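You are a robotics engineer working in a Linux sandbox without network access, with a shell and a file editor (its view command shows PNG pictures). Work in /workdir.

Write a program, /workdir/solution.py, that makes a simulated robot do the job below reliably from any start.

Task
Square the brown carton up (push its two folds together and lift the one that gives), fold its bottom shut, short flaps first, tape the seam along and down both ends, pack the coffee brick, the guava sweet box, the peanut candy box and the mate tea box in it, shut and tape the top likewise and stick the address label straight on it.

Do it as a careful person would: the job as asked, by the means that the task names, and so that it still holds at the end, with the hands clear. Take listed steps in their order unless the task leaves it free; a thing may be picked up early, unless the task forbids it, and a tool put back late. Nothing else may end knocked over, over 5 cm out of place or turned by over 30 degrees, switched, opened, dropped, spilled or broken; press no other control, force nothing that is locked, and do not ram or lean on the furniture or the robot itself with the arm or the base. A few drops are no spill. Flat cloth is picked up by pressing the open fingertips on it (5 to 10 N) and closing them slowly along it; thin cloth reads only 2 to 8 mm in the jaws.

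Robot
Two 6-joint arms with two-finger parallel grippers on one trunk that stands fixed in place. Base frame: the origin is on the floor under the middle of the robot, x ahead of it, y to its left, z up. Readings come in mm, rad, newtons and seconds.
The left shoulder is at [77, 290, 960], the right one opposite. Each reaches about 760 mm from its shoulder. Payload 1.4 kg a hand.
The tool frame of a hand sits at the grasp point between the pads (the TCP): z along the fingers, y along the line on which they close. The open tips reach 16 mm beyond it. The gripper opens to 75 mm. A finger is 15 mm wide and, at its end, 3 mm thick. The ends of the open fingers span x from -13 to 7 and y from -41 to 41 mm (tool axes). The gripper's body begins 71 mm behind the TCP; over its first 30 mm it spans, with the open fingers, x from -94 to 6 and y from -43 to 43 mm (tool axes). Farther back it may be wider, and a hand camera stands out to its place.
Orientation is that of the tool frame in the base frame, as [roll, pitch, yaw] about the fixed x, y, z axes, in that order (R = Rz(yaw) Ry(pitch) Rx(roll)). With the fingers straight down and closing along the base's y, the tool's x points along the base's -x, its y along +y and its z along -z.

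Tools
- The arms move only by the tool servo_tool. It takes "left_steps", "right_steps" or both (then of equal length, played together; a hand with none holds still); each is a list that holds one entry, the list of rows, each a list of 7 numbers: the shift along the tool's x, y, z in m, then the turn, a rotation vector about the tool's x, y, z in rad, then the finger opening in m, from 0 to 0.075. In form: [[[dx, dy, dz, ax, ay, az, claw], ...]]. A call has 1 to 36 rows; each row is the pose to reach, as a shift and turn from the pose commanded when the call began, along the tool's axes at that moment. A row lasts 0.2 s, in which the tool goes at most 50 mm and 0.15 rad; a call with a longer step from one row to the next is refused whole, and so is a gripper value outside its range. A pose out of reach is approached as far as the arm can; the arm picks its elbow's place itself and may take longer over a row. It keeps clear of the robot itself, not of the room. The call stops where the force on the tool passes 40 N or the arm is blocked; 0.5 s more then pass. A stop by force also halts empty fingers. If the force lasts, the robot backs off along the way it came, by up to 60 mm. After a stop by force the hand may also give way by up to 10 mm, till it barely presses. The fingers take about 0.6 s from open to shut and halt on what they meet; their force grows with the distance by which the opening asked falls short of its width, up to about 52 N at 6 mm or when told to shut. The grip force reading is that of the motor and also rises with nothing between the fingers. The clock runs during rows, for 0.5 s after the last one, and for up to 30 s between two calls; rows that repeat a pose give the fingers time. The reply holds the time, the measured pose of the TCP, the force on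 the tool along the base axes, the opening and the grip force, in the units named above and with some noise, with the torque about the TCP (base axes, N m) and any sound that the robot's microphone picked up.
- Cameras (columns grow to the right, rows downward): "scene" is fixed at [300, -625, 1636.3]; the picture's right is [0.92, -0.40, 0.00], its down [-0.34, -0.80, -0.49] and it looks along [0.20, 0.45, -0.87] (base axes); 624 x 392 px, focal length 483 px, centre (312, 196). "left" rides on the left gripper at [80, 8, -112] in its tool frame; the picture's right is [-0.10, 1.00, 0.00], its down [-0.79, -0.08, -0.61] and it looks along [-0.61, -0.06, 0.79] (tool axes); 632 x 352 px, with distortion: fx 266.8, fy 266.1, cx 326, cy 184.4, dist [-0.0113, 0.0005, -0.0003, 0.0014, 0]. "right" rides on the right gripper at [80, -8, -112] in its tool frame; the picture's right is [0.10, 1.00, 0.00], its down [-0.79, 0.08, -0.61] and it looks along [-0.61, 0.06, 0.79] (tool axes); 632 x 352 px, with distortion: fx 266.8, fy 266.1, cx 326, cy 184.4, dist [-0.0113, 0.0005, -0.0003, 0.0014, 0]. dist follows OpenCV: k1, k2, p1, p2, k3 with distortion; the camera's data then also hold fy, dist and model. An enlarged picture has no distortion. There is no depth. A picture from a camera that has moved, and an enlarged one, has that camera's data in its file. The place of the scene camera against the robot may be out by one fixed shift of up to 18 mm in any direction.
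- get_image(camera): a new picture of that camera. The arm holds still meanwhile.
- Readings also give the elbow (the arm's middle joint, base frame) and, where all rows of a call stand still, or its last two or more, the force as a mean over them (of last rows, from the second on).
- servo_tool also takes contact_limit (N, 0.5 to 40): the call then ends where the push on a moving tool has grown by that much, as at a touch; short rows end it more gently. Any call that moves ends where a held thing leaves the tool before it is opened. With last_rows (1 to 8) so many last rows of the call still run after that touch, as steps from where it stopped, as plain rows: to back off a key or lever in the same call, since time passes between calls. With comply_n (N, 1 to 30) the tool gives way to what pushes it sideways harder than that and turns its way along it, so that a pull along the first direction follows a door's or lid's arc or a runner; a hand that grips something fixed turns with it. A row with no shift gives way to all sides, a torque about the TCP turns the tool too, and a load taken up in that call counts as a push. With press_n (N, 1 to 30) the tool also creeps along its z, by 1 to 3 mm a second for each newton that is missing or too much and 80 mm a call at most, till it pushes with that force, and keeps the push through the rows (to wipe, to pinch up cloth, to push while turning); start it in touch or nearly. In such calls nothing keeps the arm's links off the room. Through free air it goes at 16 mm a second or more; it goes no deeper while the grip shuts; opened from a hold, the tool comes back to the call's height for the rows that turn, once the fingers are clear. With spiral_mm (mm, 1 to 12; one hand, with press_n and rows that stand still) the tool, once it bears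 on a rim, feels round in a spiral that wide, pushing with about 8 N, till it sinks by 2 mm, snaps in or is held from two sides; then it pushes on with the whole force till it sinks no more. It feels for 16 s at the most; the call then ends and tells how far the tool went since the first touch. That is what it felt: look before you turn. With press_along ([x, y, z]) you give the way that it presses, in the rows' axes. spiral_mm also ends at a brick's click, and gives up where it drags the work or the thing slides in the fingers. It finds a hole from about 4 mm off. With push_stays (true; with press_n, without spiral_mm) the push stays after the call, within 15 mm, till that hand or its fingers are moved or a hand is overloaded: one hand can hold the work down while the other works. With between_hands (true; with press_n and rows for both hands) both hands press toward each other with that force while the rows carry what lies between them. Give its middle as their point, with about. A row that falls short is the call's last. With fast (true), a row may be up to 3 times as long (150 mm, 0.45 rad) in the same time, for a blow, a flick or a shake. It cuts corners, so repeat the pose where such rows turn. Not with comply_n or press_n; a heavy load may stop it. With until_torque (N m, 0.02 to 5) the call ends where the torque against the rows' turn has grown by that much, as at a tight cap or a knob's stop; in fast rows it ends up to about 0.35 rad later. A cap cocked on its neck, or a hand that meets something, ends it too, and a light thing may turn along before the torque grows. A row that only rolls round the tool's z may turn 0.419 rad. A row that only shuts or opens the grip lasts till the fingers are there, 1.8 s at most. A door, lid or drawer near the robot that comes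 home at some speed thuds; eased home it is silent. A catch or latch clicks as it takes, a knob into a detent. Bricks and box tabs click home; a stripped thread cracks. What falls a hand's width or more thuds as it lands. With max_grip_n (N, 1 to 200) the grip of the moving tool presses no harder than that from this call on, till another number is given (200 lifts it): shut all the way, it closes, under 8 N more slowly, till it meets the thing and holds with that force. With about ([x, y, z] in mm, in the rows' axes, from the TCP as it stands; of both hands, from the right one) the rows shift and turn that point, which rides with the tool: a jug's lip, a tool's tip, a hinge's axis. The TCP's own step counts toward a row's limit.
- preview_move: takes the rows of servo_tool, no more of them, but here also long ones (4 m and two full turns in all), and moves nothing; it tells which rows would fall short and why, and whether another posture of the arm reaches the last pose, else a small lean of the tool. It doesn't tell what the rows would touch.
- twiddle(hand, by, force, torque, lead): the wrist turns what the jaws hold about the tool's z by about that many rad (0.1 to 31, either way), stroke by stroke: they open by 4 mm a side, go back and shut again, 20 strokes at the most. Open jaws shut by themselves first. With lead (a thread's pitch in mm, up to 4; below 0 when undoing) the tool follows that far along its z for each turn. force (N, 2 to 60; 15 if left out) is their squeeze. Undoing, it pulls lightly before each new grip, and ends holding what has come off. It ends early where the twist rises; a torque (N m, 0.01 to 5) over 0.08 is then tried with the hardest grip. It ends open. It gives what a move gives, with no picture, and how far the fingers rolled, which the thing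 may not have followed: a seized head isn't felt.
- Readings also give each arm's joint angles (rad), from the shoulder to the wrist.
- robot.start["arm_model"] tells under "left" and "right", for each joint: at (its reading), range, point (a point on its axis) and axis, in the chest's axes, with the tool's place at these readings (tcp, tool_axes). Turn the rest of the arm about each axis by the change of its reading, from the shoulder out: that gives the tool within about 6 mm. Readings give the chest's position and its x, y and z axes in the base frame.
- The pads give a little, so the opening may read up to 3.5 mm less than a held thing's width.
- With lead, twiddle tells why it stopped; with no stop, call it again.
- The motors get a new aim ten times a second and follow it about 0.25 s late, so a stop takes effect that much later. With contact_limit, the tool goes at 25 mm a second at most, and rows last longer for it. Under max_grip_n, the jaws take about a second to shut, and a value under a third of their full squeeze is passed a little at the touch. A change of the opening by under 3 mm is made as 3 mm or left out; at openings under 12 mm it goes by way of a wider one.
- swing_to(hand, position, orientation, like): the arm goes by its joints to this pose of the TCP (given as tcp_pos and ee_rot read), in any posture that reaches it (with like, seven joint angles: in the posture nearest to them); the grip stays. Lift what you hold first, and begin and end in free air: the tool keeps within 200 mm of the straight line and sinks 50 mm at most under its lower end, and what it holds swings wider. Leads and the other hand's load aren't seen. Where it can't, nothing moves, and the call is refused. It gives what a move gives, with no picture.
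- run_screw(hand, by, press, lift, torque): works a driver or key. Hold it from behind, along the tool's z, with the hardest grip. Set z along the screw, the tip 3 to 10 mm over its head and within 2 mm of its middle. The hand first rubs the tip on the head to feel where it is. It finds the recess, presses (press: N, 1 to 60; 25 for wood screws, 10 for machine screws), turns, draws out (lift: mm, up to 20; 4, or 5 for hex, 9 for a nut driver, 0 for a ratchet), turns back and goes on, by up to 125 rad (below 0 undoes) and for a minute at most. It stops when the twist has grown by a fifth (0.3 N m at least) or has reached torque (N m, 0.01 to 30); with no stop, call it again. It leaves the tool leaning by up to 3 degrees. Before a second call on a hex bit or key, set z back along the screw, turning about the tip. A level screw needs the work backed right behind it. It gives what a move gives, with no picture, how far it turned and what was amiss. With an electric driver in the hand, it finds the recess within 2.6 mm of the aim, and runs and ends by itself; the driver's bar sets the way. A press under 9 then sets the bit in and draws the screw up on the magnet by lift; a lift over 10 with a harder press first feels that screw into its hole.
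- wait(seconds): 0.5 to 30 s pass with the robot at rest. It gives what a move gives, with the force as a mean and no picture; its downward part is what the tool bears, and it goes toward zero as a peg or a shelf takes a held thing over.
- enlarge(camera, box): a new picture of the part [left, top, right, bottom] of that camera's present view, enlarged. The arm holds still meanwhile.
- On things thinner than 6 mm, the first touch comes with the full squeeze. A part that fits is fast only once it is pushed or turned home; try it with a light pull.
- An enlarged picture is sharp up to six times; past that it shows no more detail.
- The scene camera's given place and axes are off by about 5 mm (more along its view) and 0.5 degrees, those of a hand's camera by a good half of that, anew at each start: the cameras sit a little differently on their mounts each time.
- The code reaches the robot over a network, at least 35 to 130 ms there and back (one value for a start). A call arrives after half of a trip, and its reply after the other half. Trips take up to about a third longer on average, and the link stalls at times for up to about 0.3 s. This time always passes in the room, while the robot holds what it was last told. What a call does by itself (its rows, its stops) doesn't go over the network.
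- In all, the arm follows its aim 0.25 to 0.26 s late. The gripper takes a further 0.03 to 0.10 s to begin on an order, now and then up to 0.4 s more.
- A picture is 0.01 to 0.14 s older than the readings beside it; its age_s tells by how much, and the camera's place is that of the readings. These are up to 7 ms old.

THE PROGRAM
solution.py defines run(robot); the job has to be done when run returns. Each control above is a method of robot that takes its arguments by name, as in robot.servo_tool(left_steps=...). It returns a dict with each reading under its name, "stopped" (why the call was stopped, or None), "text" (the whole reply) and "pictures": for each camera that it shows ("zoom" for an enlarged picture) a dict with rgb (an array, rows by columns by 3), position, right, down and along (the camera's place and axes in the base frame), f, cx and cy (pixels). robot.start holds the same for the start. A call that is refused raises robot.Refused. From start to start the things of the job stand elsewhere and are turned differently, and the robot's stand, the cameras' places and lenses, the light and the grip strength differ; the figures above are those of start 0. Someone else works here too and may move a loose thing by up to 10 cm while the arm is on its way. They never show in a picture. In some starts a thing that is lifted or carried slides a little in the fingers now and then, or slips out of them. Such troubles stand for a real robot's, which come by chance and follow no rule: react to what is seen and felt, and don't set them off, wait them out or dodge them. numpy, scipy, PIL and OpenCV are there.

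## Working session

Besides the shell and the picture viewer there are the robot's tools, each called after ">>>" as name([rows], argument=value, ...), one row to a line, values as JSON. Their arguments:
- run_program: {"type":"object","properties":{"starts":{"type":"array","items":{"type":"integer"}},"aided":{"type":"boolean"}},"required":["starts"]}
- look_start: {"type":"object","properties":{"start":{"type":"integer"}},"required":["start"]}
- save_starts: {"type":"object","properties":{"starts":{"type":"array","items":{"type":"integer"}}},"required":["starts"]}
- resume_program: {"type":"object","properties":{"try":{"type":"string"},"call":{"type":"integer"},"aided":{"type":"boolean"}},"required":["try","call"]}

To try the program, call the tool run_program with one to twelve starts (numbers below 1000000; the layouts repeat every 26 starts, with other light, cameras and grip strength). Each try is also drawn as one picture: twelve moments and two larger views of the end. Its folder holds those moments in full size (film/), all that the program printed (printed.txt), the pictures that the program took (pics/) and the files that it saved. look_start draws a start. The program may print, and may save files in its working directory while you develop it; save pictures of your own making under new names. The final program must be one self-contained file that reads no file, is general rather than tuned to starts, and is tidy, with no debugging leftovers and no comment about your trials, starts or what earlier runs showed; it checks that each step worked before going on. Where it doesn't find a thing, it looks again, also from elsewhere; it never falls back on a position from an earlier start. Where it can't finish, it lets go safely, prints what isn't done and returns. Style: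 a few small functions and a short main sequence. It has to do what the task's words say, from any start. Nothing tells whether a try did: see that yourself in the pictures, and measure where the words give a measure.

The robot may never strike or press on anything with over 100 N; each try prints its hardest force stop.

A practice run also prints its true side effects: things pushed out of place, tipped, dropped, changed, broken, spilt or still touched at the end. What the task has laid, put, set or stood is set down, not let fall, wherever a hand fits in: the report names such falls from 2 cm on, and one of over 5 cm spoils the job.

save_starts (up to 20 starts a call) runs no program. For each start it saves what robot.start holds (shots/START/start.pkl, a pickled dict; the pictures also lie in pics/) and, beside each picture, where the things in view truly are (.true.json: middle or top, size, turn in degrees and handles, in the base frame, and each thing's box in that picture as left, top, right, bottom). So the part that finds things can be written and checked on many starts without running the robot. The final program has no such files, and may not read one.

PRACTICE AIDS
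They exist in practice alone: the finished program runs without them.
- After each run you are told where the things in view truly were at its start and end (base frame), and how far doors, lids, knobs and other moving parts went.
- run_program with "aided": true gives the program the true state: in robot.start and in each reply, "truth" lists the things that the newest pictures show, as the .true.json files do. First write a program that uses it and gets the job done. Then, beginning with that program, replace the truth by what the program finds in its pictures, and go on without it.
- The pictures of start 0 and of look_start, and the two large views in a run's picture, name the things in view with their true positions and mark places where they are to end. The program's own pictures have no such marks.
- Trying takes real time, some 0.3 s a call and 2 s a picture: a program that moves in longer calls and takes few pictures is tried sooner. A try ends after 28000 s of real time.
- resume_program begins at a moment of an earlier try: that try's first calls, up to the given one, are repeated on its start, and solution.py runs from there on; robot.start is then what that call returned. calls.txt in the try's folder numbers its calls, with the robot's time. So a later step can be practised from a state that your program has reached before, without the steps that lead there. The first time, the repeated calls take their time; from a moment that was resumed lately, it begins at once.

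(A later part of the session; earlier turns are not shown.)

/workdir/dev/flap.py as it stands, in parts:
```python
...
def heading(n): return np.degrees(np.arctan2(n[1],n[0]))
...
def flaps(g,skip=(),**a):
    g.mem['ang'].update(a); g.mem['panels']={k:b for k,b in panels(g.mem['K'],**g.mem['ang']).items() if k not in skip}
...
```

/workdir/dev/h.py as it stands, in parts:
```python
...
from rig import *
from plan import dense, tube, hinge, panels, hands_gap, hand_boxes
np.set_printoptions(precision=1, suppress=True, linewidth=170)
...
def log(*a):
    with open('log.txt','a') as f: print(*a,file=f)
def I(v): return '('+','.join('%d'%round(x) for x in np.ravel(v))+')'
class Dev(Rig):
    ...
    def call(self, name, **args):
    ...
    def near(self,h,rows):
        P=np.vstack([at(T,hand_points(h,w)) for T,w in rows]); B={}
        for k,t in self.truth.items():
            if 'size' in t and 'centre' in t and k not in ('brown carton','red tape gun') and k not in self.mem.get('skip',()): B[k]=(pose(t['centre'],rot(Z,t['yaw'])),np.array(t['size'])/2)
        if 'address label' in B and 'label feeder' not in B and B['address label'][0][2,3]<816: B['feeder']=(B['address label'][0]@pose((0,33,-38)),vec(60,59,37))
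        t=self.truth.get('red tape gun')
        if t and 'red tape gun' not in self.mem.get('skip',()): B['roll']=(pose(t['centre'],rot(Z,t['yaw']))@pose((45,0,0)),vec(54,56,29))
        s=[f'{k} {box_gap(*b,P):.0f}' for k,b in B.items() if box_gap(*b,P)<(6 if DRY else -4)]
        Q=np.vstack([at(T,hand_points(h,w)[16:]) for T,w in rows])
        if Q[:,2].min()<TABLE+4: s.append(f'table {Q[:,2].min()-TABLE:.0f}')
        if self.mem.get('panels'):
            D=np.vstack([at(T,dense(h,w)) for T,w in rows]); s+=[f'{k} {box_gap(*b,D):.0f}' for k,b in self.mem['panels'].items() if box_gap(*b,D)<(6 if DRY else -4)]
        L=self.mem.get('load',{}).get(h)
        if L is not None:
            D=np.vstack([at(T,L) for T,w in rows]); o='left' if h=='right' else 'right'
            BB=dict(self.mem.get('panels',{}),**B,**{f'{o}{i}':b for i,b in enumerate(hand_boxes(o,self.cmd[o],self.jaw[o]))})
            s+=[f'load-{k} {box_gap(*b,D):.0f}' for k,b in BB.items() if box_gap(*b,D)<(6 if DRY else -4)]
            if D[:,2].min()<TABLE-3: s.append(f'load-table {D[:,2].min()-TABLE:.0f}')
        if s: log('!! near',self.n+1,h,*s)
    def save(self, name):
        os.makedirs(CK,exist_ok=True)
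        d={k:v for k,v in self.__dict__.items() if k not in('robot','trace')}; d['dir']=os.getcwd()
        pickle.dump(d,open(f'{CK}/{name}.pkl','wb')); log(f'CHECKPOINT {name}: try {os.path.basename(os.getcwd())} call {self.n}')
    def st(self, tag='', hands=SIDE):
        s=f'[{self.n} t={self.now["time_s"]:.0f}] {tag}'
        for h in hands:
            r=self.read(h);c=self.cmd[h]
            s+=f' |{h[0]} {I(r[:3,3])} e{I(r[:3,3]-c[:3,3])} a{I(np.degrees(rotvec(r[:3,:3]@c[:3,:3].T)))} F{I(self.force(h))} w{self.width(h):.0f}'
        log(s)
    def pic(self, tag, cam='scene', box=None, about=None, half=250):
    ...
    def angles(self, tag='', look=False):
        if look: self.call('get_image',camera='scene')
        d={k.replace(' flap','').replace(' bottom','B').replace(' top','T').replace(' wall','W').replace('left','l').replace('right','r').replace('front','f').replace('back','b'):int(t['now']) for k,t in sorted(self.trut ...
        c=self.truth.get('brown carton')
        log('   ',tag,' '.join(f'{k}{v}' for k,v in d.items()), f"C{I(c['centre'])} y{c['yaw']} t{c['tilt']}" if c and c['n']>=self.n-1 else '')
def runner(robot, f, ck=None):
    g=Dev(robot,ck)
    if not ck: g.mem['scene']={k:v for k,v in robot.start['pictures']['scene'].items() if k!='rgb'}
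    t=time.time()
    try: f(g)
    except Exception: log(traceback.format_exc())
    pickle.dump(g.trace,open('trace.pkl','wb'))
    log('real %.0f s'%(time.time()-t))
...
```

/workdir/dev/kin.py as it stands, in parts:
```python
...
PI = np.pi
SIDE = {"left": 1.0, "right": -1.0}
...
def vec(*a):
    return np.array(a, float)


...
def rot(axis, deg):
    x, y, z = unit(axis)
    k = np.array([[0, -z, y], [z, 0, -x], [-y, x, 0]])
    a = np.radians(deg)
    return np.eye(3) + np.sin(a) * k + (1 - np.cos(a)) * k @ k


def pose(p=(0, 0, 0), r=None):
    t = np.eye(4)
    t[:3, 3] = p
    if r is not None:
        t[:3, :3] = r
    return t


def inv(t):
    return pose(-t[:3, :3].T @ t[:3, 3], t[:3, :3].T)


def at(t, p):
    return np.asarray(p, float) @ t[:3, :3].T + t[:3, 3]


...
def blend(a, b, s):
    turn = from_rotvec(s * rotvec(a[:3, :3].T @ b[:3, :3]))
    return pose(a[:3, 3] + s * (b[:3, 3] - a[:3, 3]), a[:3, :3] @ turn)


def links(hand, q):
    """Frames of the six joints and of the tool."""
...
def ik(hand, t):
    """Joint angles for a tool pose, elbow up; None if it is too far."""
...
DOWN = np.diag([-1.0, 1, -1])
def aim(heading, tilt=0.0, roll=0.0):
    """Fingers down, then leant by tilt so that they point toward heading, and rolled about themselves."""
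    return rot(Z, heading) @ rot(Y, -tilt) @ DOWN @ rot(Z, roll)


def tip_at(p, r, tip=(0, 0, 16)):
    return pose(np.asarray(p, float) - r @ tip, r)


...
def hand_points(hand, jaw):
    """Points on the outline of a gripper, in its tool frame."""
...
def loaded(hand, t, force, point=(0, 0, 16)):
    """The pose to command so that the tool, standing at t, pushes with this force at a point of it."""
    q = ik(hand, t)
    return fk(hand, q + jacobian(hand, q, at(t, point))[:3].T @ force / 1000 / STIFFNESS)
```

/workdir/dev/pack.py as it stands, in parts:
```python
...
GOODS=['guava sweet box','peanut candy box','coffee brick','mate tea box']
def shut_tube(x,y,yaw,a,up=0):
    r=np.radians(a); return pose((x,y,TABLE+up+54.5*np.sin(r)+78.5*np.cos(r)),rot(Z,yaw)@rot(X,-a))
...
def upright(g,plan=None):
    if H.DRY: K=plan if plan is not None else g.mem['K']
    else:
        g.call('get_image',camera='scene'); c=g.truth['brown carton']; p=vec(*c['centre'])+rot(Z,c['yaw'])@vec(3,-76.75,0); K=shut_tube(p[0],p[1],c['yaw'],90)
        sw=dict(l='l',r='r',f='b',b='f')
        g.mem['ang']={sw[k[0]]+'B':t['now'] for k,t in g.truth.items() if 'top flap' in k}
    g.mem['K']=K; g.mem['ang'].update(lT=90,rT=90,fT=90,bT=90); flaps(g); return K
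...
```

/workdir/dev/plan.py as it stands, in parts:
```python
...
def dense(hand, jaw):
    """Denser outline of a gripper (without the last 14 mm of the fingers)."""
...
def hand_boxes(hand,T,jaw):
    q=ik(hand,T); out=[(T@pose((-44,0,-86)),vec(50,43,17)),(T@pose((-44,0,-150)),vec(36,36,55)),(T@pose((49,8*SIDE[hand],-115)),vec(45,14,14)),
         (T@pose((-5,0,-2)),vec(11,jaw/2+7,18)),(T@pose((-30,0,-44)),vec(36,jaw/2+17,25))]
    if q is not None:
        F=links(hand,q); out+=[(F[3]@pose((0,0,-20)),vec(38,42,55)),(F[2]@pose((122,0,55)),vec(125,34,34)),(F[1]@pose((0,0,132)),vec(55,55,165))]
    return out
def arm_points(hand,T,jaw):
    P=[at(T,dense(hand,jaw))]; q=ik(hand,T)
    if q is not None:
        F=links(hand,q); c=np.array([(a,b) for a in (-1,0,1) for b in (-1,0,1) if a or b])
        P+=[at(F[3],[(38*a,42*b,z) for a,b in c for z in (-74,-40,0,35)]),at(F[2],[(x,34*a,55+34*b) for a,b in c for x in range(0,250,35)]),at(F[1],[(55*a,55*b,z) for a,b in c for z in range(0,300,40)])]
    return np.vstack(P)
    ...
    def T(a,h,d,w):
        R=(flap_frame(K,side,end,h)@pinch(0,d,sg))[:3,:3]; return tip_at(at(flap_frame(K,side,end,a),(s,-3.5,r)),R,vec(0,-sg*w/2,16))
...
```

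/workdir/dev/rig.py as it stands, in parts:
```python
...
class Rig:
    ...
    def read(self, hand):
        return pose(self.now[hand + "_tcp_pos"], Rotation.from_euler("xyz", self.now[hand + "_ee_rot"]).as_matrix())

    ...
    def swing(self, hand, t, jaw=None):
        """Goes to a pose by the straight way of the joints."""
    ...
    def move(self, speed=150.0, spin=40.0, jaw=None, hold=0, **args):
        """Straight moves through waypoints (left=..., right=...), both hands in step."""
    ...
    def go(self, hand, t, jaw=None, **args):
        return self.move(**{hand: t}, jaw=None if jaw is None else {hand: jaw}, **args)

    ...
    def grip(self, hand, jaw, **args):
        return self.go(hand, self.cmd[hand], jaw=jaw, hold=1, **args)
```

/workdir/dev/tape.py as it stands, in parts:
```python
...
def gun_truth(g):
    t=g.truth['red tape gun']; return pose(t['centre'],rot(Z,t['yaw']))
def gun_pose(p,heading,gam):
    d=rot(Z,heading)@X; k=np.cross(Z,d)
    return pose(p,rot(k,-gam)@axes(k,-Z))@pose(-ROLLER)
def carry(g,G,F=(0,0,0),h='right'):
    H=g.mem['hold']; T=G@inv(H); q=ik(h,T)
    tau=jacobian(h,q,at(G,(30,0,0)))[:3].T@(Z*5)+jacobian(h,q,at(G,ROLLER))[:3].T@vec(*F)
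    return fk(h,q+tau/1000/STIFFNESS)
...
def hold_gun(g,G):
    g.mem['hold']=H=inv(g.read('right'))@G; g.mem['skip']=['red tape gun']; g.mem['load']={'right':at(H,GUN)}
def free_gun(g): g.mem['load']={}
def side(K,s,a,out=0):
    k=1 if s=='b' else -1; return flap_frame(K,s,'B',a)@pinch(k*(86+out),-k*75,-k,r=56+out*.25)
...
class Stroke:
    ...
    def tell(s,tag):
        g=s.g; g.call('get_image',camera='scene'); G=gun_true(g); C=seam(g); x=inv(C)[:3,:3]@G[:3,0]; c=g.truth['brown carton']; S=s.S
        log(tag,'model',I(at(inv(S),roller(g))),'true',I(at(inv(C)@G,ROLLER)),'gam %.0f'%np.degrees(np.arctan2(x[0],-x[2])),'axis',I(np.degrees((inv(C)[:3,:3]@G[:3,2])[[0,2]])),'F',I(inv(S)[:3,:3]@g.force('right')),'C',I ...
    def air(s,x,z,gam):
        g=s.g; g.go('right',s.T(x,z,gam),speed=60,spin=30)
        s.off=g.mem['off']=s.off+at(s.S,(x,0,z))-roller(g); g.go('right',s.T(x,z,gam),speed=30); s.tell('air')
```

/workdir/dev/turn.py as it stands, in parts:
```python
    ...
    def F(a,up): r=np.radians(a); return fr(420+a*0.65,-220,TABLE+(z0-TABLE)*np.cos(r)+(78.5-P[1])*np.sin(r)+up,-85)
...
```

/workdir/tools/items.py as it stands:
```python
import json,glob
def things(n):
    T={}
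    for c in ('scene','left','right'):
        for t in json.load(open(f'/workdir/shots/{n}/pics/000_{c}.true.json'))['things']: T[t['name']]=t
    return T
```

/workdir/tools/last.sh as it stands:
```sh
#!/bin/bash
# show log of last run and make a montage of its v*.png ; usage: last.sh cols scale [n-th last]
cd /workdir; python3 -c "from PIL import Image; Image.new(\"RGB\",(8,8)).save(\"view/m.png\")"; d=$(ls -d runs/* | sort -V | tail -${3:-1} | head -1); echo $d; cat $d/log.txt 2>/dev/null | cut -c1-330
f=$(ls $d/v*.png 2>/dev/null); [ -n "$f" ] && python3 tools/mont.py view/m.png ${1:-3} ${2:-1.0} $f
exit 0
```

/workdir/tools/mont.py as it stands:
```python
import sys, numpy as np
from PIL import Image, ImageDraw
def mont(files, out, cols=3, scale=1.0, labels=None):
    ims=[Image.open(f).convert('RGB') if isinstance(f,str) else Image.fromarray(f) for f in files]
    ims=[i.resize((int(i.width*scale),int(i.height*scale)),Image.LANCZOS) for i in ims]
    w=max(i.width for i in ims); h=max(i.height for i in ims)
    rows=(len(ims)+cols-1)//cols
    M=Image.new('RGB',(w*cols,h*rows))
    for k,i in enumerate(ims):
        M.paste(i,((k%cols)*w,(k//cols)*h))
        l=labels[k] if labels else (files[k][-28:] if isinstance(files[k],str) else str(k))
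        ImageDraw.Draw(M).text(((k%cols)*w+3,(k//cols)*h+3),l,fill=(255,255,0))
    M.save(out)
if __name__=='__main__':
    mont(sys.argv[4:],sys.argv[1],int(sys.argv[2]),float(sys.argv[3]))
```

View /workdir/view/m.png

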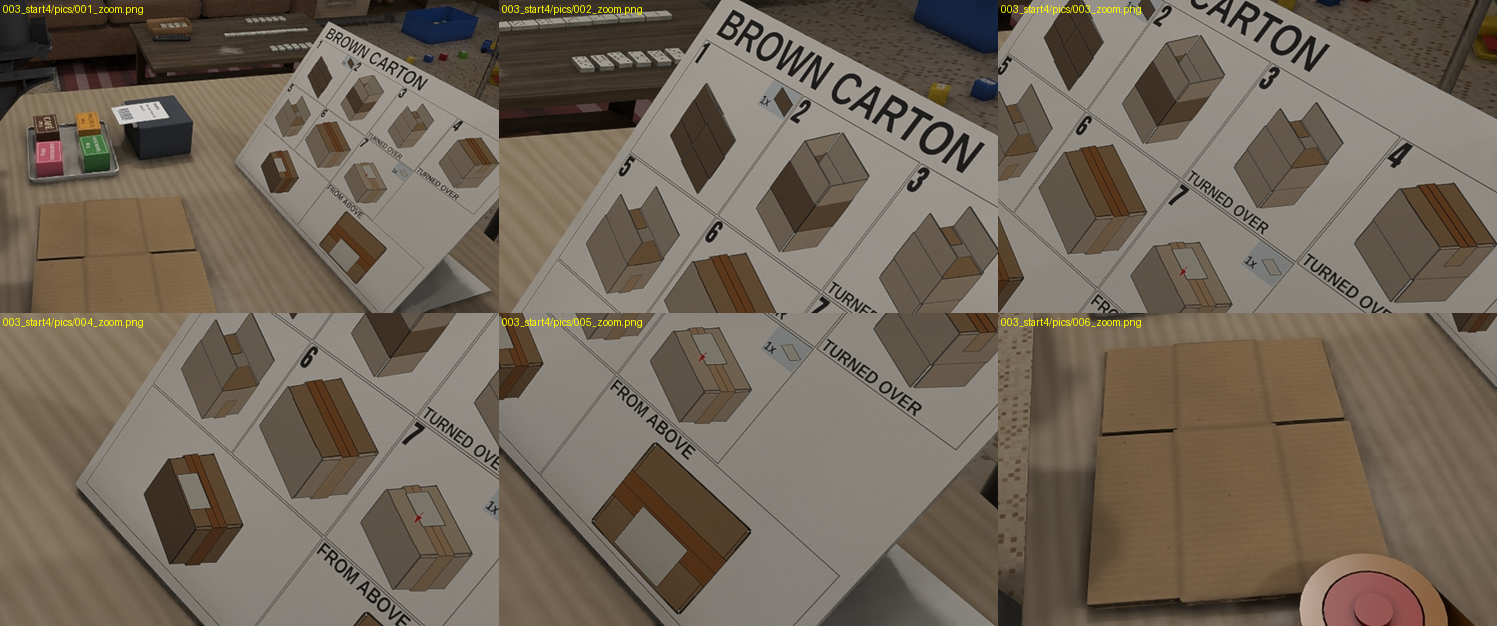

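```bash
cd /workdir && python3 - <<'E'
import re
s=open('dev/plan.py').read()
s+='''def motor(hand,T):
    q=ik(hand,T)
    if q is None: return T[:3,3][None]
    return at(links(hand,q)[3],[(x,30*np.cos(a),-74+30*np.sin(a)) for x in (35,60,90) for a in np.arange(8)*PI/4])
'''
s=s.replace("out+=[(F[3]@pose((0,0,-20)),vec(38,42,55)),","out+=[(F[3]@pose((0,0,-20)),vec(38,42,55)),(F[3]@pose((55,0,-74)),vec(35,28,28)),")
s=s.replace("P=[at(T,dense(hand,jaw))];","P=[at(T,dense(hand,jaw)),motor(hand,T)];")
open('dev/plan.py','w').write(s)
s=open('dev/h.py').read()
s=s.replace("hands_gap, hand_boxes","hands_gap, hand_boxes, motor")
s=s.replace("D=np.vstack([at(T,dense(h,w)) for T,w in rows]);","D=np.vstack([at(T,dense(h,w)) for T,w in rows]+[motor(h,T) for T,w in rows]);")
s=s.replace("Q=np.vstack([at(T,hand_points(h,w)[16:]) for T,w in rows])","Q=np.vstack([at(T,hand_points(h,w)[16:]) for T,w in rows]+[motor(h,T) for T,w in rows])")
open('dev/h.py','w').write(s)
E
cat > solution.py <<'E'
import sys; sys.path.insert(0,'/workdir/dev')
from pack import *
def main(g):
    g.mem['skip']=GOODS; g.mem['quiet']=0
    K=upright(g); S=dict(left='l',right='r'); y=heading(K[:3,0]); log(I(K[:3,3]),y)
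    def W(h,a): return (y+np.interp(a,(20,90),(10,6)) if h=='left' else y+np.interp(a,(20,80),(165,178)),np.interp(a,(20,90,140),(45,40,34)),0)
    def Q(h,a,off=7): return P(K,S[h],a,W(h,a),np.interp(a,(60,100),(52,46)),0,off)
    for h in ('right','left'): g.swing(h,up(h,Q(h,0,30),55),jaw=0)
    g.move(**{h:Q(h,0,24) for h in SIDE}); flaps(g,skip=['lB','rB'])
    for A in ((0,10,20),(30,40,50,60),(70,80,90,100),(110,120),(130,)):
        g.move(**{h:[Q(h,a) for a in A] for h in SIDE},speed=60); g.st(A[-1]); g.angles(look=True)
    g.move(**{h:[Q(h,a) for a in (120,105,90,70)]+[up(h,Q(h,70),75)] for h in SIDE},speed=80); g.angles('free',look=True); g.save('g3')
    K=upright(g); flaps(g,lB=65,rB=65); y=heading(K[:3,0])
    palm=tip_at(at(K,(-44,-49,-18)),aim(y+180,45,180),(-5,0,16))
    g.swing('left',pose(Z*30)@side(K,'b',0,55),jaw=36); g.go('left',side(K,'b',0,45)); g.go('left',side(K,'b',0),speed=60); g.grip('left',0)
    g.swing('right',pose(Z*95)@palm); flaps(g,skip=['lB','rB','bB']); g.go('right',palm,speed=60); g.angles('palm',look=True)
    g.go('left',[side(K,'b',a) for a in range(0,41,10)],spin=30); g.angles(40,look=True)
    g.go('right',pose(Z*100)@palm,speed=80); g.go('right',up('right',pose(K[:3,0]*140+Z*60)@palm,0))
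    g.go('left',[side(K,'b',a) for a in range(50,96,15)],spin=30); g.st(95,['left']); g.angles(look=True)
    g.go('left',[side(K,'b',a) for a in (80,65,50,42)],spin=35); g.grip('left',25); g.go('left',side(K,'b',42,45)); g.angles('free',look=True)
    K=upright(g); flaps(g,bB=40,lB=87,rB=87)
    g.swing('left',side(K,'f',0,45),jaw=36); g.go('left',side(K,'f',0),speed=60); g.grip('left',0); flaps(g,skip=['fB'])
    g.go('left',[side(K,'f',a) for a in range(5,96,15)],spin=30); g.st(95,['left']); g.angles(look=True)
    g.go('left',[side(K,'f',a) for a in (80,65,50,42)],spin=35); g.mem['panels']={}
    K2=shut_tube(450,-210,-48,90)
    g.go('left',[side(blend(K,K2,s),'f',42) for s in (.25,.5,.75,1)],speed=60,spin=25); g.angles('turned',look=True)
    g.grip('left',25); g.go('left',side(K2,'f',42,45)); g.angles('free',look=True)
    K=upright(g,K2); flaps(g,fB=40); y=heading(K[:3,0])
    R=aim(y,55,0); p=at(K,(-30,-54,0)); flaps(g,skip=['fB','bB'])
    g.swing('left',tip_at(p+Z*80,R),jaw=75); g.go('left',tip_at(p+Z*40,R),speed=40); g.angles(look=True)
    g.go('left',tip_at(p+Z*15,R),speed=30,jaw=55); g.go('left',loaded('left',tip_at(p+Z*2,R),-Z*14),speed=30); g.st('held',['left']); g.angles(look=True)
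    g.pic('s',about=K[:3,3]+Z*50,half=170); g.save('g4')
def run(robot): runner(robot,main,'packed')
E
python3 tools/dry.py 17 packed
```

```text
!! near 467 left bB 2
!! reach left [34. 30. 26. 21. 17. 13. 10.  6.  2. -1. -4.]
!! near 475 left lW -2
!! reach left [-1.  2.  6. 10. 13. 17. 21. 26. 30. 33. 36.]
!! near 477 left lW -2
!! near 483 left fB 2
!! near 484 left lB -2 lW -2
!! near 486 left lB -2 lW -2
!! near 496 left lB -2 lW -2
dry ok, sim time 67
```

```bash
cd /workdir && sed -i "s/\[side(K,'b',a) for a in range(50,96,15)\]/[side(K,'b',a) for a in (50,65,80,88)]/" solution.py && python3 tools/dry.py 17 packed | grep -v near
```

```text
!! reach left [34. 30. 26. 21. 17. 13. 10.  6.  3.  0.]
dry ok, sim time 67
```

```bash
cd /workdir && sed -i "s/(50,65,80,88)/(50,65,80,86)/" solution.py
```

```text
(no output)
```

>>> resume_program(try="072_start17", call=448, aided=true)

```text
start 17: the program ran to its end; ended at 642 s after 54 calls; force stops 0; side effects: wj carton back top is still touched; wj carton front top is still touched; picture: runs/073_start17/film.png
truly, at the start (base frame, mm): brown carton middle [487.0, -77.0, 742.0], turned -91.0 degrees; coffee brick middle [372.0, 210.0, 764.0], turned -85.0 degrees; brown carton inside top [442.0, -76.0, 818.0], turned -91.0 degrees; guava sweet box middle [378.0, 110.0, 761.0], turned -90.0 degrees; peanut candy box middle [458.0, 214.0, 763.0], turned -88.0 degrees; mate tea box middle [464.0, 115.0, 764.0], turned -84.0 degrees; address label middle [576.0, 105.0, 815.0], turned -91.0 degrees; pantry tray middle [418.0, 162.0, 746.0], turned -87.0 degrees; brown carton left bottom flap middle [403.0, -50.0, 748.0], turned to 0.0 degrees (shut 90.0, open 0.0); brown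 carton front bottom flap middle [398.0, -75.0, 742.0], turned to 0.0 degrees (shut 90.0, open 0.0); label feeder middle [609.0, 105.0, 777.0], turned -91.0 degrees; brown carton left wall middle [487.0, -52.0, 748.0], turned to 2.0 degrees (shut 90.0, open 0.0); brown carton back bottom flap middle [395.0, -225.0, 751.0], turned to 0.0 degrees (shut 90.0, open 0.0); brown carton right bottom flap middle [398.0, -250.0, 744.0], turned to -0.0 degrees (shut 90.0, open 0.0); brown carton left top flap middle [572.0, -54.0, 748.0], turned to 0.0 degrees (shut 90.0, open 0.0); brown carton back wall middle [484.0, -227.0, 751.0], turned to 178.0 degrees (shut 90.0, open 0.0)
truly, at the end (base frame, mm): brown carton middle [495.0, -170.0, 792.0], turned -51.0 degrees; address label middle [576.0, 105.0, 815.0], turned -91.0 degrees; brown carton left top flap middle [396.0, -169.0, 840.0], turned to 89.8 degrees (shut 90.0, open 0.0); brown carton back top flap middle [406.0, -243.0, 847.0], turned to 87.1 degrees (shut 90.0, open 0.0); brown carton front top flap middle [466.0, -194.0, 844.0], turned to 90.1 degrees (shut 90.0, open 0.0); brown carton left wall middle [371.0, -140.0, 794.0], turned to 89.5 degrees (shut 90.0, open 0.0); brown carton right top flap middle [476.0, -268.0, 841.0], turned to 89.8 degrees (shut 90.0, open 0.0); brown carton back wall middle [376.0, -268.0, 795.0], turned to 90.5 degrees (shut 90.0, open 0.0); brown carton back bottom flap middle [405.0, -244.0, 744.0], turned to 89.9 degrees (shut 90.0, open 0.0); brown carton front bottom flap middle [464.0, -195.0, 742.0], turned to 89.0 degrees (shut 90.0, open 0.0); brown carton right wall middle [499.0, -298.0, 794.0], turned to 89.5 degrees (shut 90.0, open 0.0); label feeder middle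 [609.0, 105.0, 777.0], turned -91.0 degrees; pantry tray middle [416.0, 163.0, 746.0], turned -87.0 degrees
truly, parts that move: brown carton left bottom flap turns from 90 (shut) to 0 (open) degrees: 0 at the start, 0 to 89.8 on the way, 89.7 at the end; brown carton front bottom flap turns from 90 (shut) to 0 (open) degrees: 0 at the start, 0 to 89 on the way, 89 at the end; brown carton left wall turns from 90 (shut) to 0 (open) degrees: 2 at the start, 2 to 89.5 on the way, 89.5 at the end; brown carton back bottom flap turns from 90 (shut) to 0 (open) degrees: 0 at the start, 0 to 90.2 on the way, 89.9 at the end; brown carton right bottom flap turns from 90 (shut) to 0 (open) degrees: -0 at the start, -0 to 89.8 on the way, 89.8 at the end; brown carton left top flap turns from 90 (shut) to 0 (open) degrees: 0 at the start, 0 to 113.5 on the way, 89.8 at the end; brown carton back wall turns from 90 (shut) to 0 (open) degrees: 178 at the start, 90.5 to 178 on the way, 90.5 at the end; brown carton right wall turns from 90 (shut) to 0 (open) degrees: 87.4 at the start, 87.4 to 89.5 on the way, 89.5 at the end
```

```bash
cd /workdir; tools/last.sh 2 1.0
```

```text
runs/073_start17
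(422,-207,794) -83.0
[453 t=575] 20 |l (407,-103,902) e(-1,5,-2) a(1,0,0) F(-2,5,-1) w0 |r (435,-311,901) e(3,-4,-3) a(-1,-1,0) F(3,-4,1) w0
     bB90 bT0 bW92 fB88 fT0 lT9 lW87 rB89 rT9 rW87 C(498,-195,792) y-83.0 t89
[455 t=577] 60 |l (412,-131,885) e(0,8,0) a(1,0,1) F(-3,8,2) w0 |r (435,-281,886) e(5,-5,1) a(-1,-1,-1) F(0,-4,2) w0
     bB90 bT0 bW92 fB88 fT0 lB89 lT46 lW87 rB89 rT44 rW87 C(498,-195,793) y-83.0 t89
[457 t=578] 100 |l (414,-142,858) e(1,2,5) a(0,0,1) F(-2,6,5) w0 |r (432,-268,857) e(2,2,4) a(1,-1,0) F(0,-1,6) w0
     bB90 bT0 bW92 fB88 fT0 lB89 lT94 lW87 rT90 rW87 C(498,-195,792) y-83.0 t89
[459 t=580] 120 |l (420,-151,849) e(6,-9,11) a(-3,-1,0) F(-2,1,3) w0 |r (429,-266,844) e(-1,7,6) a(3,0,0) F(-1,1,6) w0
     bB90 bT0 bW92 fB88 fT0 lB89 lT103 lW87 rT107 rW87 C(498,-195,792) y-83.0 t89
[461 t=581] 130 |l (418,-148,841) e(5,-10,11) a(-3,-1,0) F(-2,0,4) w0 |r (429,-268,836) e(-1,9,6) a(3,0,0) F(-1,1,4) w0
     bB90 bT0 bW92 fB88 fT0 lB89 lT113 lW87 rT117 rW87 C(498,-195,792) y-83.0 t89
    free bB90 bT0 bW92 fB88 fT0 lB89 lT58 lW87 rT60 rW87 C(498,-195,792) y-83.0 t89
CHECKPOINT g3: try 073_start17 call 464
    palm bB90 bT0 bW92 fB88 fT-3 lB89 lT85 lW87 rT106 rW87 C(495,-194,793) y-81.0 t89
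    40 bB90 bT0 bW91 fB89 fT32 lB89 lT86 lW88 rT108 rW88 C(494,-194,795) y-81.0 t91
[477 t=608] 95 |l (428,-122,859) e(-3,-3,8) a(-2,0,-1) F(-3,3,5) w3
     bB90 bT0 bW91 fB89 fT80 lB89 lT89 lW88 rT88 rW88 C(497,-195,793) y-81.0 t89
    free bB90 bT0 bW91 fB89 fT38 lB89 lT87 lW88 rT84 rW88 C(497,-195,792) y-80.0 t89
[487 t=624] 95 |l (395,-129,857) e(7,1,15) a(-4,-10,1) F(2,2,7) w4
     bB89 bT81 bW90 fB89 fT37 lB89 lT89 lW89 rT89 rW89 C(507,-196,797) y-78.0 t83
    turned bB89 bT45 bW90 fB89 fT37 lT86 lW89 rT86 rW89 C(493,-170,792) y-50.0 t89
    free bB89 bT42 bW90 fB89 fT37 lT86 lW89 rT86 rW89 C(493,-170,792) y-50.0 t89
     bB89 bT41 bW90 fB89 fT47 lT87 lW89 rT86 rW89 C(495,-170,792) y-51.0 t89
[500 t=641] held |l (410,-188,857) e(25,-32,45) a(-10,-7,0) F(0,1,14) w56
     bB89 bT87 bW90 fB89 fT90 lT89 lW89 rT89 rW89 C(495,-170,792) y-51.0 t89
CHECKPOINT g4: try 073_start17 call 502
real 114 s
```

```bash
cd /workdir && python3 - <<'E'
import sys; sys.path.insert(0,'tools')
from items import *
T=things(17); print(T['red tape gun'])
E
cat > solution.py <<'E'
import sys; sys.path.insert(0,'/workdir/dev')
from pack import *
import tape
def seam2(g):
    c=g.truth['brown carton']; R=rot(Z,c['yaw']); p=vec(*c['centre'])+R@vec(0,-76.75,0)
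    return pose((p[0],p[1],p[2]+55),rot(Z,c['yaw']+180))
tape.seam=seam2
def main(g):
    g.mem['panels']={}; K=upright(g); flaps(g,fB=90,bB=90,lB=90,rB=90,skip=['fB','bB','lB','rB']); S=g.mem['S']=seam2(g); g.mem['off']=np.zeros(3); top=S[:3,3]; d=S[:3,0]; k=np.cross(Z,d)
    N=pose((-50,-17,-2),aim(0,0)); V=pose((-50,-17,-2),aim(180,-15)); G2=gun_truth(g); g.mem['skip']=GOODS+['red tape gun']
    g.swing('right',pose(Z*130)@G2@V,jaw=60); g.go('right',pose(Z*60)@G2@V); g.go('right',G2@V,speed=60); g.grip('right',0,max_grip_n=200); hold_gun(g,G2); g.mem['skip']+=GOODS
    g.go('right',carry(g,pose(Z*160)@G2),speed=100)
    g.swing('right',carry(g,gun_pose(top-d*165+Z*20,heading(d),8)))
    s=Stroke(g); T=s.T; s.air(-145,-55,8)
    for F in (2,4): g.go('right',T(-116,-55,8,d*F),speed=30); s.tell(f'F{F}')
    g.go('right',[T(-116,z,8,d*4) for z in (-45,-20,5)],speed=30); s.tell('up')
    g.go('right',T(-120,25,0),speed=50); s.air(-95,25,-5)
    g.go('right',[T(-95,12.5,-5,-Z*F) for F in (0,8)],speed=30); s.tell('F8')
    g.go('right',T(-35,12.5,-5,-Z*8),speed=30); s.tell('half')
    B=tip_at(top+d*10-k*56+Z*2,aim(-90,65,-90))
    g.go('left',pose(Z*25+d*20)@g.read('left'),speed=80); g.go('left',pose(Z*25)@B,jaw=0); g.go('left',loaded('left',B,-Z*15),speed=40); s.tell('side'); g.angles()
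    g.go('right',[T(x,12.5,gam,-Z*7) for x,gam in ((0,-12),(35,-20),(65,-30),(90,-40))],speed=40,spin=25); s.tell('top')
    g.go('right',T(90,30,-45),speed=50); s.skew=7; g.go('right',T(125,35,-57),speed=60); s.air(120,0,-57)
    for F in (3,6): g.go('right',T(105,-3,-57,-d*F),speed=30); s.tell(f'F{F}')
    for z in (-27,-51): g.go('right',T(105,z,-57,-d*6),speed=30); s.tell(z)
    s.skew=0
    g.go('right',T(135,-55,-55),speed=40); g.go('right',T(140,45,-45),speed=60); s.tell('away')
    g.go('left',pose(Z*40+Y*40)@B); g.go('right',[T(80,70,-20),T(-100,60,0)]); g.go('left',pose(Z*60+Y*200)@B,jaw=75)
    g.swing('right',carry(g,pose(Z*160)@G2)); g.go('right',carry(g,pose(Z*20)@G2)); g.go('right',G2@V,speed=30); g.grip('right',60); free_gun(g); g.go('right',pose(Z*70)@G2@V)
    g.pic('s',about=top,half=170); g.save('g5')
def run(robot): runner(robot,main,'g4')
E
python3 tools/dry.py 17 g4
```

```text
!! near 514 right load-rW -2
!! near 526 left lW -1
!! near 527 left lW 1
!! near 528 left bW -2
!! near 545 right load-lW 1
!! near 548 left bW -1
dry ok, sim time 81Traceback (most recent call last):
  File "<stdin>", line 3, in <module>
KeyError: 'red tape gun'
```

>>> resume_program(try="073_start17", call=502, aided=true)

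```text
start 17: the program ran to its end; ended at 727 s after 55 calls; force stops 0; side effects: none; picture: runs/074_start17/film.png
truly, at the start (base frame, mm): brown carton middle [487.0, -77.0, 742.0], turned -91.0 degrees; coffee brick middle [372.0, 210.0, 764.0], turned -85.0 degrees; brown carton inside top [442.0, -76.0, 818.0], turned -91.0 degrees; guava sweet box middle [378.0, 110.0, 761.0], turned -90.0 degrees; peanut candy box middle [458.0, 214.0, 763.0], turned -88.0 degrees; mate tea box middle [464.0, 115.0, 764.0], turned -84.0 degrees; address label middle [576.0, 105.0, 815.0], turned -91.0 degrees; pantry tray middle [418.0, 162.0, 746.0], turned -87.0 degrees; brown carton left bottom flap middle [403.0, -50.0, 748.0], turned to 0.0 degrees (shut 90.0, open 0.0); brown carton front bottom flap middle [398.0, -75.0, 742.0], turned to 0.0 degrees (shut 90.0, open 0.0); label feeder middle [609.0, 105.0, 777.0], turned -91.0 degrees; brown carton left wall middle [487.0, -52.0, 748.0], turned to 2.0 degrees (shut 90.0, open 0.0); brown carton back bottom flap middle [395.0, -225.0, 751.0], turned to 0.0 degrees (shut 90.0, open 0.0); brown carton right bottom flap middle [398.0, -250.0, 744.0], turned to -0.0 degrees (shut 90.0, open 0.0); brown carton left top flap middle [572.0, -54.0, 748.0], turned to 0.0 degrees (shut 90.0, open 0.0); brown carton back wall middle [484.0, -227.0, 751.0], turned to 178.0 degrees (shut 90.0, open 0.0)
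truly, at the end (base frame, mm): brown carton middle [495.0, -162.0, 792.0], turned -48.0 degrees; address label middle [576.0, 105.0, 815.0], turned -91.0 degrees; red tape gun middle [472.0, -564.0, 769.0], turned 24.0 degrees; label feeder middle [609.0, 105.0, 777.0], turned -91.0 degrees; pantry tray middle [416.0, 163.0, 746.0], turned -87.0 degrees; brown carton left top flap middle [396.0, -167.0, 839.0], turned to 89.9 degrees (shut 90.0, open 0.0); brown carton front top flap middle [467.0, -188.0, 843.0], turned to 90.2 degrees (shut 90.0, open 0.0); brown carton left wall middle [370.0, -139.0, 793.0], turned to 89.5 degrees (shut 90.0, open 0.0); brown carton front bottom flap middle [467.0, -188.0, 742.0], turned to 89.8 degrees (shut 90.0, open 0.0); brown carton back top flap middle [410.0, -240.0, 844.0], turned to 89.1 degrees (shut 90.0, open 0.0); brown carton right top flap middle [481.0, -261.0, 839.0], turned to 89.9 degrees (shut 90.0, open 0.0); brown carton right wall middle [507.0, -290.0, 793.0], turned to 89.5 degrees (shut 90.0, open 0.0); brown carton back wall middle [382.0, -266.0, 793.0], turned to 90.5 degrees (shut 90.0, open 0.0); leaflet middle [873.0, -88.0, 873.0], turned -88.0 degrees
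truly, parts that move: brown carton left bottom flap turns from 90 (shut) to 0 (open) degrees: 0 at the start, 0 to 0 on the way, 0 at the end; brown carton front bottom flap turns from 90 (shut) to 0 (open) degrees: 0 at the start, 0 to 89.8 on the way, 89.8 at the end; brown carton left wall turns from 90 (shut) to 0 (open) degrees: 2 at the start, 2 to 89.5 on the way, 89.5 at the end; brown carton back bottom flap turns from 90 (shut) to 0 (open) degrees: 0 at the start, 0 to 90.1 on the way, 89.8 at the end; brown carton right bottom flap turns from 90 (shut) to 0 (open) degrees: -0 at the start, -0 to -0 on the way, -0 at the end; brown carton left top flap turns from 90 (shut) to 0 (open) degrees: 0 at the start, 0 to 113.5 on the way, 89.9 at the end; brown carton back wall turns from 90 (shut) to 0 (open) degrees: 178 at the start, 90.5 to 178 on the way, 90.5 at the end; brown carton right top flap turns from 90 (shut) to 0 (open) degrees: -0.1 at the start, -0.1 to 117 on the way, 89.9 at the end
```

```bash
cd /workdir; tools/last.sh 2 1.0
```

```text
runs/074_start17
air model (-147,-1,-55) true (-126,4,-50) gam 14 axis (1,0) F (2,2,-5) C (0,0,0) -51.0 
F2 model (-135,-4,-56) true (-117,0,-53) gam 11 axis (2,-1) F (-6,-1,-5) C (0,0,0) -51.0 
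F4 model (-134,-5,-55) true (-119,1,-53) gam 10 axis (2,-1) F (-4,0,-4) C (0,0,0) -51.0  rip
up model (-124,-5,5) true (-108,0,10) gam 13 axis (1,-1) F (-5,-1,-4) C (1,1,0) -51.0  rip, rip
air model (-96,1,25) true (-74,3,27) gam 2 axis (1,-1) F (3,2,-5) C (1,1,0) -51.0 
F8 model (-96,2,9) true (-74,4,13) gam 2 axis (2,0) F (-1,-1,3) C (1,1,0) -51.0  rip
half model (-48,0,10) true (-28,3,12) gam -0 axis (2,-1) F (-2,-1,4) C (1,1,0) -51.0  rip, rip
side model (-47,0,9) true (-27,4,12) gam 0 axis (2,-1) F (-2,-1,3) C (1,1,0) -51.0 
     bB89 bT89 bW90 fB89 fT90 lT90 lW89 rT90 rW89 C(494,-170,792) y-51.0 t90
top model (95,-4,5) true (113,-1,-4) gam -33 axis (0,-2) F (0,-1,2) C (1,1,0) -51.0  rip, rip, rip, rip, rip, rip
air model (123,-4,0) true (135,1,-17) gam -52 axis (-7,-1) F (-2,2,-4) C (1,1,0) -51.0 
F3 model (102,1,2) true (118,3,-17) gam -52 axis (-6,-2) F (4,0,-3) C (1,1,0) -51.0 
F6 model (100,0,2) true (117,4,-16) gam -52 axis (-5,-2) F (6,1,-4) C (1,1,0) -51.0 
-27 model (99,0,-20) true (116,3,-37) gam -53 axis (-5,-2) F (6,1,0) C (-1,1,0) -51.0  rip
-51 model (99,0,-43) true (118,1,-61) gam -53 axis (-4,-2) F (6,1,-1) C (-2,1,0) -50.0  rip, snap, rip
away model (141,-7,52) true (161,-3,35) gam -40 axis (2,-2) F (0,0,-5) C (-2,1,0) -50.0  snap
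CHECKPOINT g5: try 074_start17 call 557
real 173 s
```

View /workdir/view/m.png

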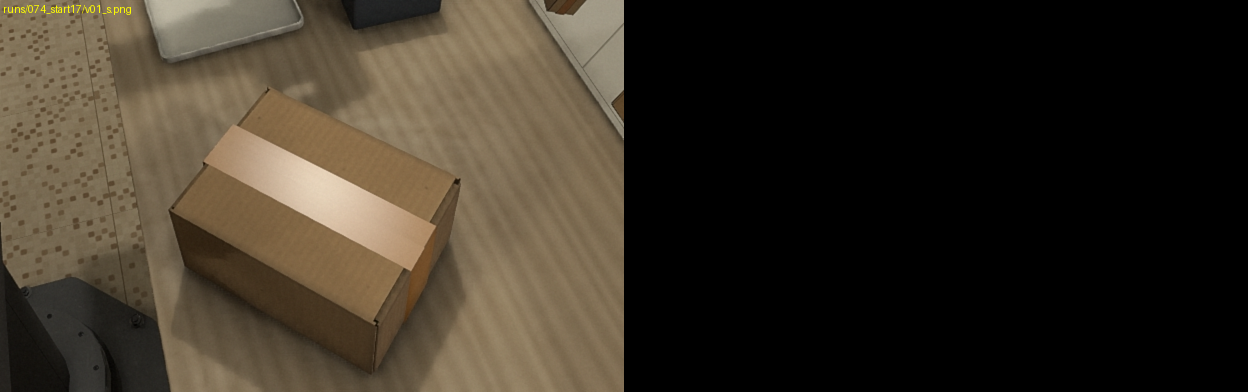

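```bash
cd /workdir
cat > solution.py <<'E'
import sys; sys.path.insert(0,'/workdir/dev')
from pack import *
def seam2(g):
    c=g.truth['brown carton']; R=rot(Z,c['yaw']); p=vec(*c['centre'])+R@vec(0,-76.75,0)
    return pose((p[0],p[1],p[2]+55),rot(Z,c['yaw']))
def main(g):
    g.mem['quiet']=0; g.mem['skip']=GOODS+['address label']; S=seam2(g); K=upright(g); flaps(g,fB=90,bB=90,lB=90,rB=90)
    def lab(tag): g.call('get_image',camera='scene'); t=g.truth['address label']; log(tag,t['centre'],I(at(inv(S),t['centre'])),t['size'],t['yaw'],t['tilt'],t['n']==g.n); g.st(tag)
    t=g.truth['address label']; L=pose(t['centre'],rot(Z,t['yaw']+90))
    T=L@tip_at((-50+17,0,0),aim(0,78,-90))
    g.swing('right',tip_at((380,-480,960),DOWN),jaw=30); g.swing('left',T@pose((0,0,-45)),jaw=36); g.pic('l','left'); g.go('left',T,speed=50); g.pic('s',about=L[:3,3],half=100); g.grip('left',0,max_grip_n=200); lab('pinched'); g.save('l0')
    for k in (10,30,60): g.go('left',pose(-L[:3,0]*k+Z*k*.5)@T,speed=40); lab(k)
    g.pic('s',about=L[:3,3],half=100)
    D=S@tip_at((-33,-34,5),aim(0,66,-90))
    g.swing('left',pose(Z*70)@D); lab('over'); g.pic('s',about=S[:3,3],half=130); g.save('l1'); g.mem['panels']={}
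    g.go('left',pose(Z*25)@D,speed=40); lab('25'); g.go('left',D,speed=40); lab('down'); g.pic('s',about=S[:3,3],half=130)
    def Pr(x): return S@tip_at((x,-34,0),aim(10,-12,0))
    g.swing('right',pose(Z*60)@Pr(32)); g.go('right',pose(Z*10)@Pr(32)); g.go('right',loaded('right',Pr(32),-Z*7),speed=30); lab('pressed')
    g.grip('left',16); lab('open'); g.go('left',pose(-S[:3,0]*30+Z*5)@D,speed=30); lab('back'); g.go('left',pose(-S[:3,0]*70+Z*60)@D); g.pic('s',about=S[:3,3],half=130)
    for x in (10,-15,-38):
        g.go('right',[pose(Z*18)@g.read('right'),pose(Z*15)@Pr(x)],speed=60); g.go('right',loaded('right',Pr(x),-Z*7),speed=30); lab(x)
    g.go('right',pose(Z*60)@Pr(x)); g.swing('right',tip_at((380,-480,960),DOWN)); lab('end'); g.pic('s',about=S[:3,3],half=130); g.save('l2')
def run(robot): runner(robot,main,'g5')
E
python3 tools/dry.py 17 g5
```

```text
!! reach left [31. 37. 42. 47. 53. 58. 61. 57. 53. 47. 40. 33. 27. 20. 13.  6. -1.]
dry ok, sim time 42
```

```bash
cd /workdir && python3 - <<'E'
import sys; sys.path.insert(0,'dev')
from kin import *
S=pose((437,-216,847),rot(Z,-48))
for r in (-90,90):
  for t in (55,66,78):
    print(r,t,[np.round(np.degrees(ik('left',pose(Z*z)@S@tip_at((-33,-34,5),aim(0,t,r))))) for z in (0,70)])
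E
```

```text
-90 55 [array([ 55.,  42., 100., -17.,  96.,  94.]), array([55., 34., 95., -4., 96., 94.])]
-90 66 [array([ 55.,  45., 108., -39.,  97.,  93.]), array([ 55.,  35., 106., -26.,  97.,  93.])]
-90 78 [array([ 55.,  52., 111., -61.,  97.,  92.]), array([ 55.,  39., 113., -50.,  97.,  92.])]
90 55 [array([ 66.,  46.,  93., -12., 104., -80.]), array([ 66.,  38.,  88.,  -0., 104., -80.])]
90 66 [array([ 66.,  48., 102., -34., 107., -82.]), array([ 66.,  38., 100., -22., 107., -82.])]
90 78 [array([ 67.,  54., 105., -57., 108., -86.]), array([ 67.,  42., 107., -46., 108., -86.])]
```

```bash
cd /workdir && sed -i 's/aim(0,78,-90)/aim(0,68,-90)/' solution.py && python3 tools/dry.py 17 g5
```

```text
dry ok, sim time 41
```

>>> resume_program(try="074_start17", call=557, aided=true)

```text
start 17: the program ran to its end; ended at 774 s after 46 calls; force stops 0; side effects: none; picture: runs/075_start17/film.png
truly, at the start (base frame, mm): brown carton middle [487.0, -77.0, 742.0], turned -91.0 degrees; coffee brick middle [372.0, 210.0, 764.0], turned -85.0 degrees; brown carton inside top [442.0, -76.0, 818.0], turned -91.0 degrees; guava sweet box middle [378.0, 110.0, 761.0], turned -90.0 degrees; peanut candy box middle [458.0, 214.0, 763.0], turned -88.0 degrees; mate tea box middle [464.0, 115.0, 764.0], turned -84.0 degrees; address label middle [576.0, 105.0, 815.0], turned -91.0 degrees; pantry tray middle [418.0, 162.0, 746.0], turned -87.0 degrees; brown carton left bottom flap middle [403.0, -50.0, 748.0], turned to 0.0 degrees (shut 90.0, open 0.0); brown carton front bottom flap middle [398.0, -75.0, 742.0], turned to 0.0 degrees (shut 90.0, open 0.0); label feeder middle [609.0, 105.0, 777.0], turned -91.0 degrees; brown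 carton left wall middle [487.0, -52.0, 748.0], turned to 2.0 degrees (shut 90.0, open 0.0); brown carton back bottom flap middle [395.0, -225.0, 751.0], turned to 0.0 degrees (shut 90.0, open 0.0); brown carton right bottom flap middle [398.0, -250.0, 744.0], turned to -0.0 degrees (shut 90.0, open 0.0); brown carton left top flap middle [572.0, -54.0, 748.0], turned to 0.0 degrees (shut 90.0, open 0.0); brown carton back wall middle [484.0, -227.0, 751.0], turned to 178.0 degrees (shut 90.0, open 0.0)
truly, at the end (base frame, mm): brown carton middle [496.0, -163.0, 792.0], turned -48.0 degrees; address label middle [412.0, -233.0, 847.0], turned -136.0 degrees; brown carton left top flap middle [397.0, -167.0, 839.0], turned to 89.9 degrees (shut 90.0, open 0.0); brown carton left wall middle [371.0, -139.0, 793.0], turned to 89.5 degrees (shut 90.0, open 0.0); brown carton back top flap middle [411.0, -241.0, 844.0], turned to 89.1 degrees (shut 90.0, open 0.0); brown carton front top flap middle [468.0, -188.0, 843.0], turned to 90.2 degrees (shut 90.0, open 0.0); brown carton back wall middle [383.0, -266.0, 793.0], turned to 90.5 degrees (shut 90.0, open 0.0); brown carton right top flap middle [482.0, -262.0, 839.0], turned to 89.9 degrees (shut 90.0, open 0.0); red tape gun middle [472.0, -564.0, 769.0], turned 24.0 degrees; brown carton right wall middle [507.0, -290.0, 793.0], turned to 89.5 degrees (shut 90.0, open 0.0); pantry tray middle [416.0, 163.0, 746.0], turned -87.0 degrees; label feeder middle [609.0, 105.0, 777.0], turned -91.0 degrees
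truly, parts that move: brown carton left bottom flap turns from 90 (shut) to 0 (open) degrees: 0 at the start, 0 to 0 on the way, 0 at the end; brown carton front bottom flap turns from 90 (shut) to 0 (open) degrees: 0 at the start, 0 to 0 on the way, 0 at the end; brown carton left wall turns from 90 (shut) to 0 (open) degrees: 2 at the start, 2 to 89.5 on the way, 89.5 at the end; brown carton back bottom flap turns from 90 (shut) to 0 (open) degrees: 0 at the start, 0 to 0 on the way, 0 at the end; brown carton right bottom flap turns from 90 (shut) to 0 (open) degrees: -0 at the start, -0 to -0 on the way, -0 at the end; brown carton left top flap turns from 90 (shut) to 0 (open) degrees: 0 at the start, 0 to 90 on the way, 89.9 at the end; brown carton back wall turns from 90 (shut) to 0 (open) degrees: 178 at the start, 90.5 to 178 on the way, 90.5 at the end; brown carton back top flap turns from 90 (shut) to 0 (open) degrees: 87.1 at the start, 87.1 to 89.1 on the way, 89.1 at the end
```

```bash
cd /workdir; tools/last.sh 3 0.8
```

```text
runs/075_start17
pinched [578.0, 106.0, 824.0] (-144,318,-23) [70.0, 100.0, 0.0] -89.0 6 True
[565 t=739] pinched |l (529,105,825) e(1,-1,4) a(0,-1,0) F(-2,0,2) w0 |r (381,-479,973) e(1,1,-3) a(1,0,-1) F(0,0,-1) w30
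CHECKPOINT l0: try 075_start17 call 565
10 [569.0, 107.0, 824.0] (-150,312,-23) [70.0, 100.0, 0.0] -89.0 5 True
[567 t=740] 10 |l (519,105,826) e(1,-1,0) a(0,-1,0) F(6,-2,-4) w0 |r (381,-479,973) e(1,1,-3) a(1,0,-1) F(1,0,-1) w30
30 [547.0, 108.0, 826.0] (-166,296,-21) [70.0, 100.0, 0.0] -89.0 10 True
[569 t=742] 30 |l (497,107,832) e(-1,0,-4) a(1,1,0) F(1,0,-2) w0 |r (381,-479,973) e(1,1,-3) a(1,0,-1) F(0,0,-2) w30
60 [515.0, 108.0, 835.0] (-187,272,-12) [70.0, 100.0, 0.0] -89.0 22 True
[571 t=743] 60 |l (467,107,848) e(-1,0,-3) a(1,1,-1) F(1,0,-2) w0 |r (381,-479,973) e(1,1,-3) a(1,0,-1) F(0,0,-1) w30
over [409.0, -232.0, 911.0] (-6,-34,64) [70.0, 100.0, 0.0] -135.0 33 True
[574 t=746] over |l (384,-201,938) e(3,0,9) a(-2,-1,1) F(-1,2,0) w0 |r (381,-479,973) e(1,1,-3) a(1,0,-1) F(-1,0,-1) w30
CHECKPOINT l1: try 075_start17 call 575
25 [411.0, -233.0, 867.0] (-3,-33,20) [70.0, 100.0, 0.0] -135.0 23 True
[577 t=749] 25 |l (381,-199,883) e(0,2,0) a(0,1,0) F(-1,0,2) w0 |r (381,-479,973) e(1,1,-3) a(1,0,-1) F(0,0,-1) w30
down [413.0, -235.0, 855.0] (-1,-33,8) [70.0, 100.0, 0.0] -135.0 5 True
[579 t=750] down |l (382,-200,861) e(1,1,2) a(0,0,0) F(0,1,3) w0 |r (381,-479,973) e(1,1,-3) a(1,0,-1) F(0,1,-2) w30
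pressed [413.0, -235.0, 854.0] (-1,-33,7) [70.0, 100.0, 0.0] -136.0 4 True
[584 t=755] pressed |l (382,-200,861) e(1,1,3) a(0,-1,0) F(1,-2,0) w0 |r (439,-263,863) e(-3,3,8) a(1,1,0) F(4,-1,14) w30
open [412.0, -235.0, 852.0] (-1,-34,5) [70.0, 100.0, 0.0] -136.0 1 True
[586 t=756] open |l (382,-201,864) e(2,0,5) a(0,-1,0) F(0,0,1) w16 |r (439,-263,863) e(-4,3,7) a(1,1,0) F(2,-1,12) w30
back [412.0, -234.0, 847.0] (-2,-33,0) [70.0, 100.0, 0.0] -136.0 1 True
[588 t=758] back |l (361,-179,863) e(0,0,-1) a(0,0,0) F(1,-2,0) w16 |r (439,-263,863) e(-4,3,7) a(1,1,0) F(1,-2,10) w30
10 [412.0, -234.0, 847.0] (-2,-33,0) [70.0, 100.0, 0.0] -136.0 1 True
[593 t=763] 10 |l (334,-149,919) e(0,-1,1) a(0,0,0) F(2,-1,-1) w16 |r (425,-248,863) e(-3,2,7) a(1,0,0) F(3,-1,12) w30
-15 [412.0, -234.0, 847.0] (-2,-33,0) [70.0, 100.0, 0.0] -136.0 1 True
[596 t=767] -15 |l (334,-149,919) e(0,-1,1) a(0,0,0) F(1,-1,-1) w16 |r (408,-229,863) e(-3,2,7) a(1,1,0) F(-1,0,9) w30
-38 [412.0, -234.0, 847.0] (-2,-33,0) [70.0, 100.0, 0.0] -136.0 1 True
[599 t=770] -38 |l (334,-149,919) e(0,-1,1) a(0,0,0) F(0,-2,-2) w16 |r (392,-212,863) e(-3,2,7) a(1,1,0) F(2,-3,13) w30
end [412.0, -233.0, 847.0] (-3,-32,0) [70.0, 100.0, 0.0] -136.0 1 True
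[602 t=774] end |l (334,-149,919) e(0,-1,1) a(0,0,0) F(1,-2,-2) w16 |r (383,-478,975) e(3,2,-1) a(0,-1,-2) F(-2,1,-2) w30
CHECKPOINT l2: try 075_start17 call 603
real 86 s
```

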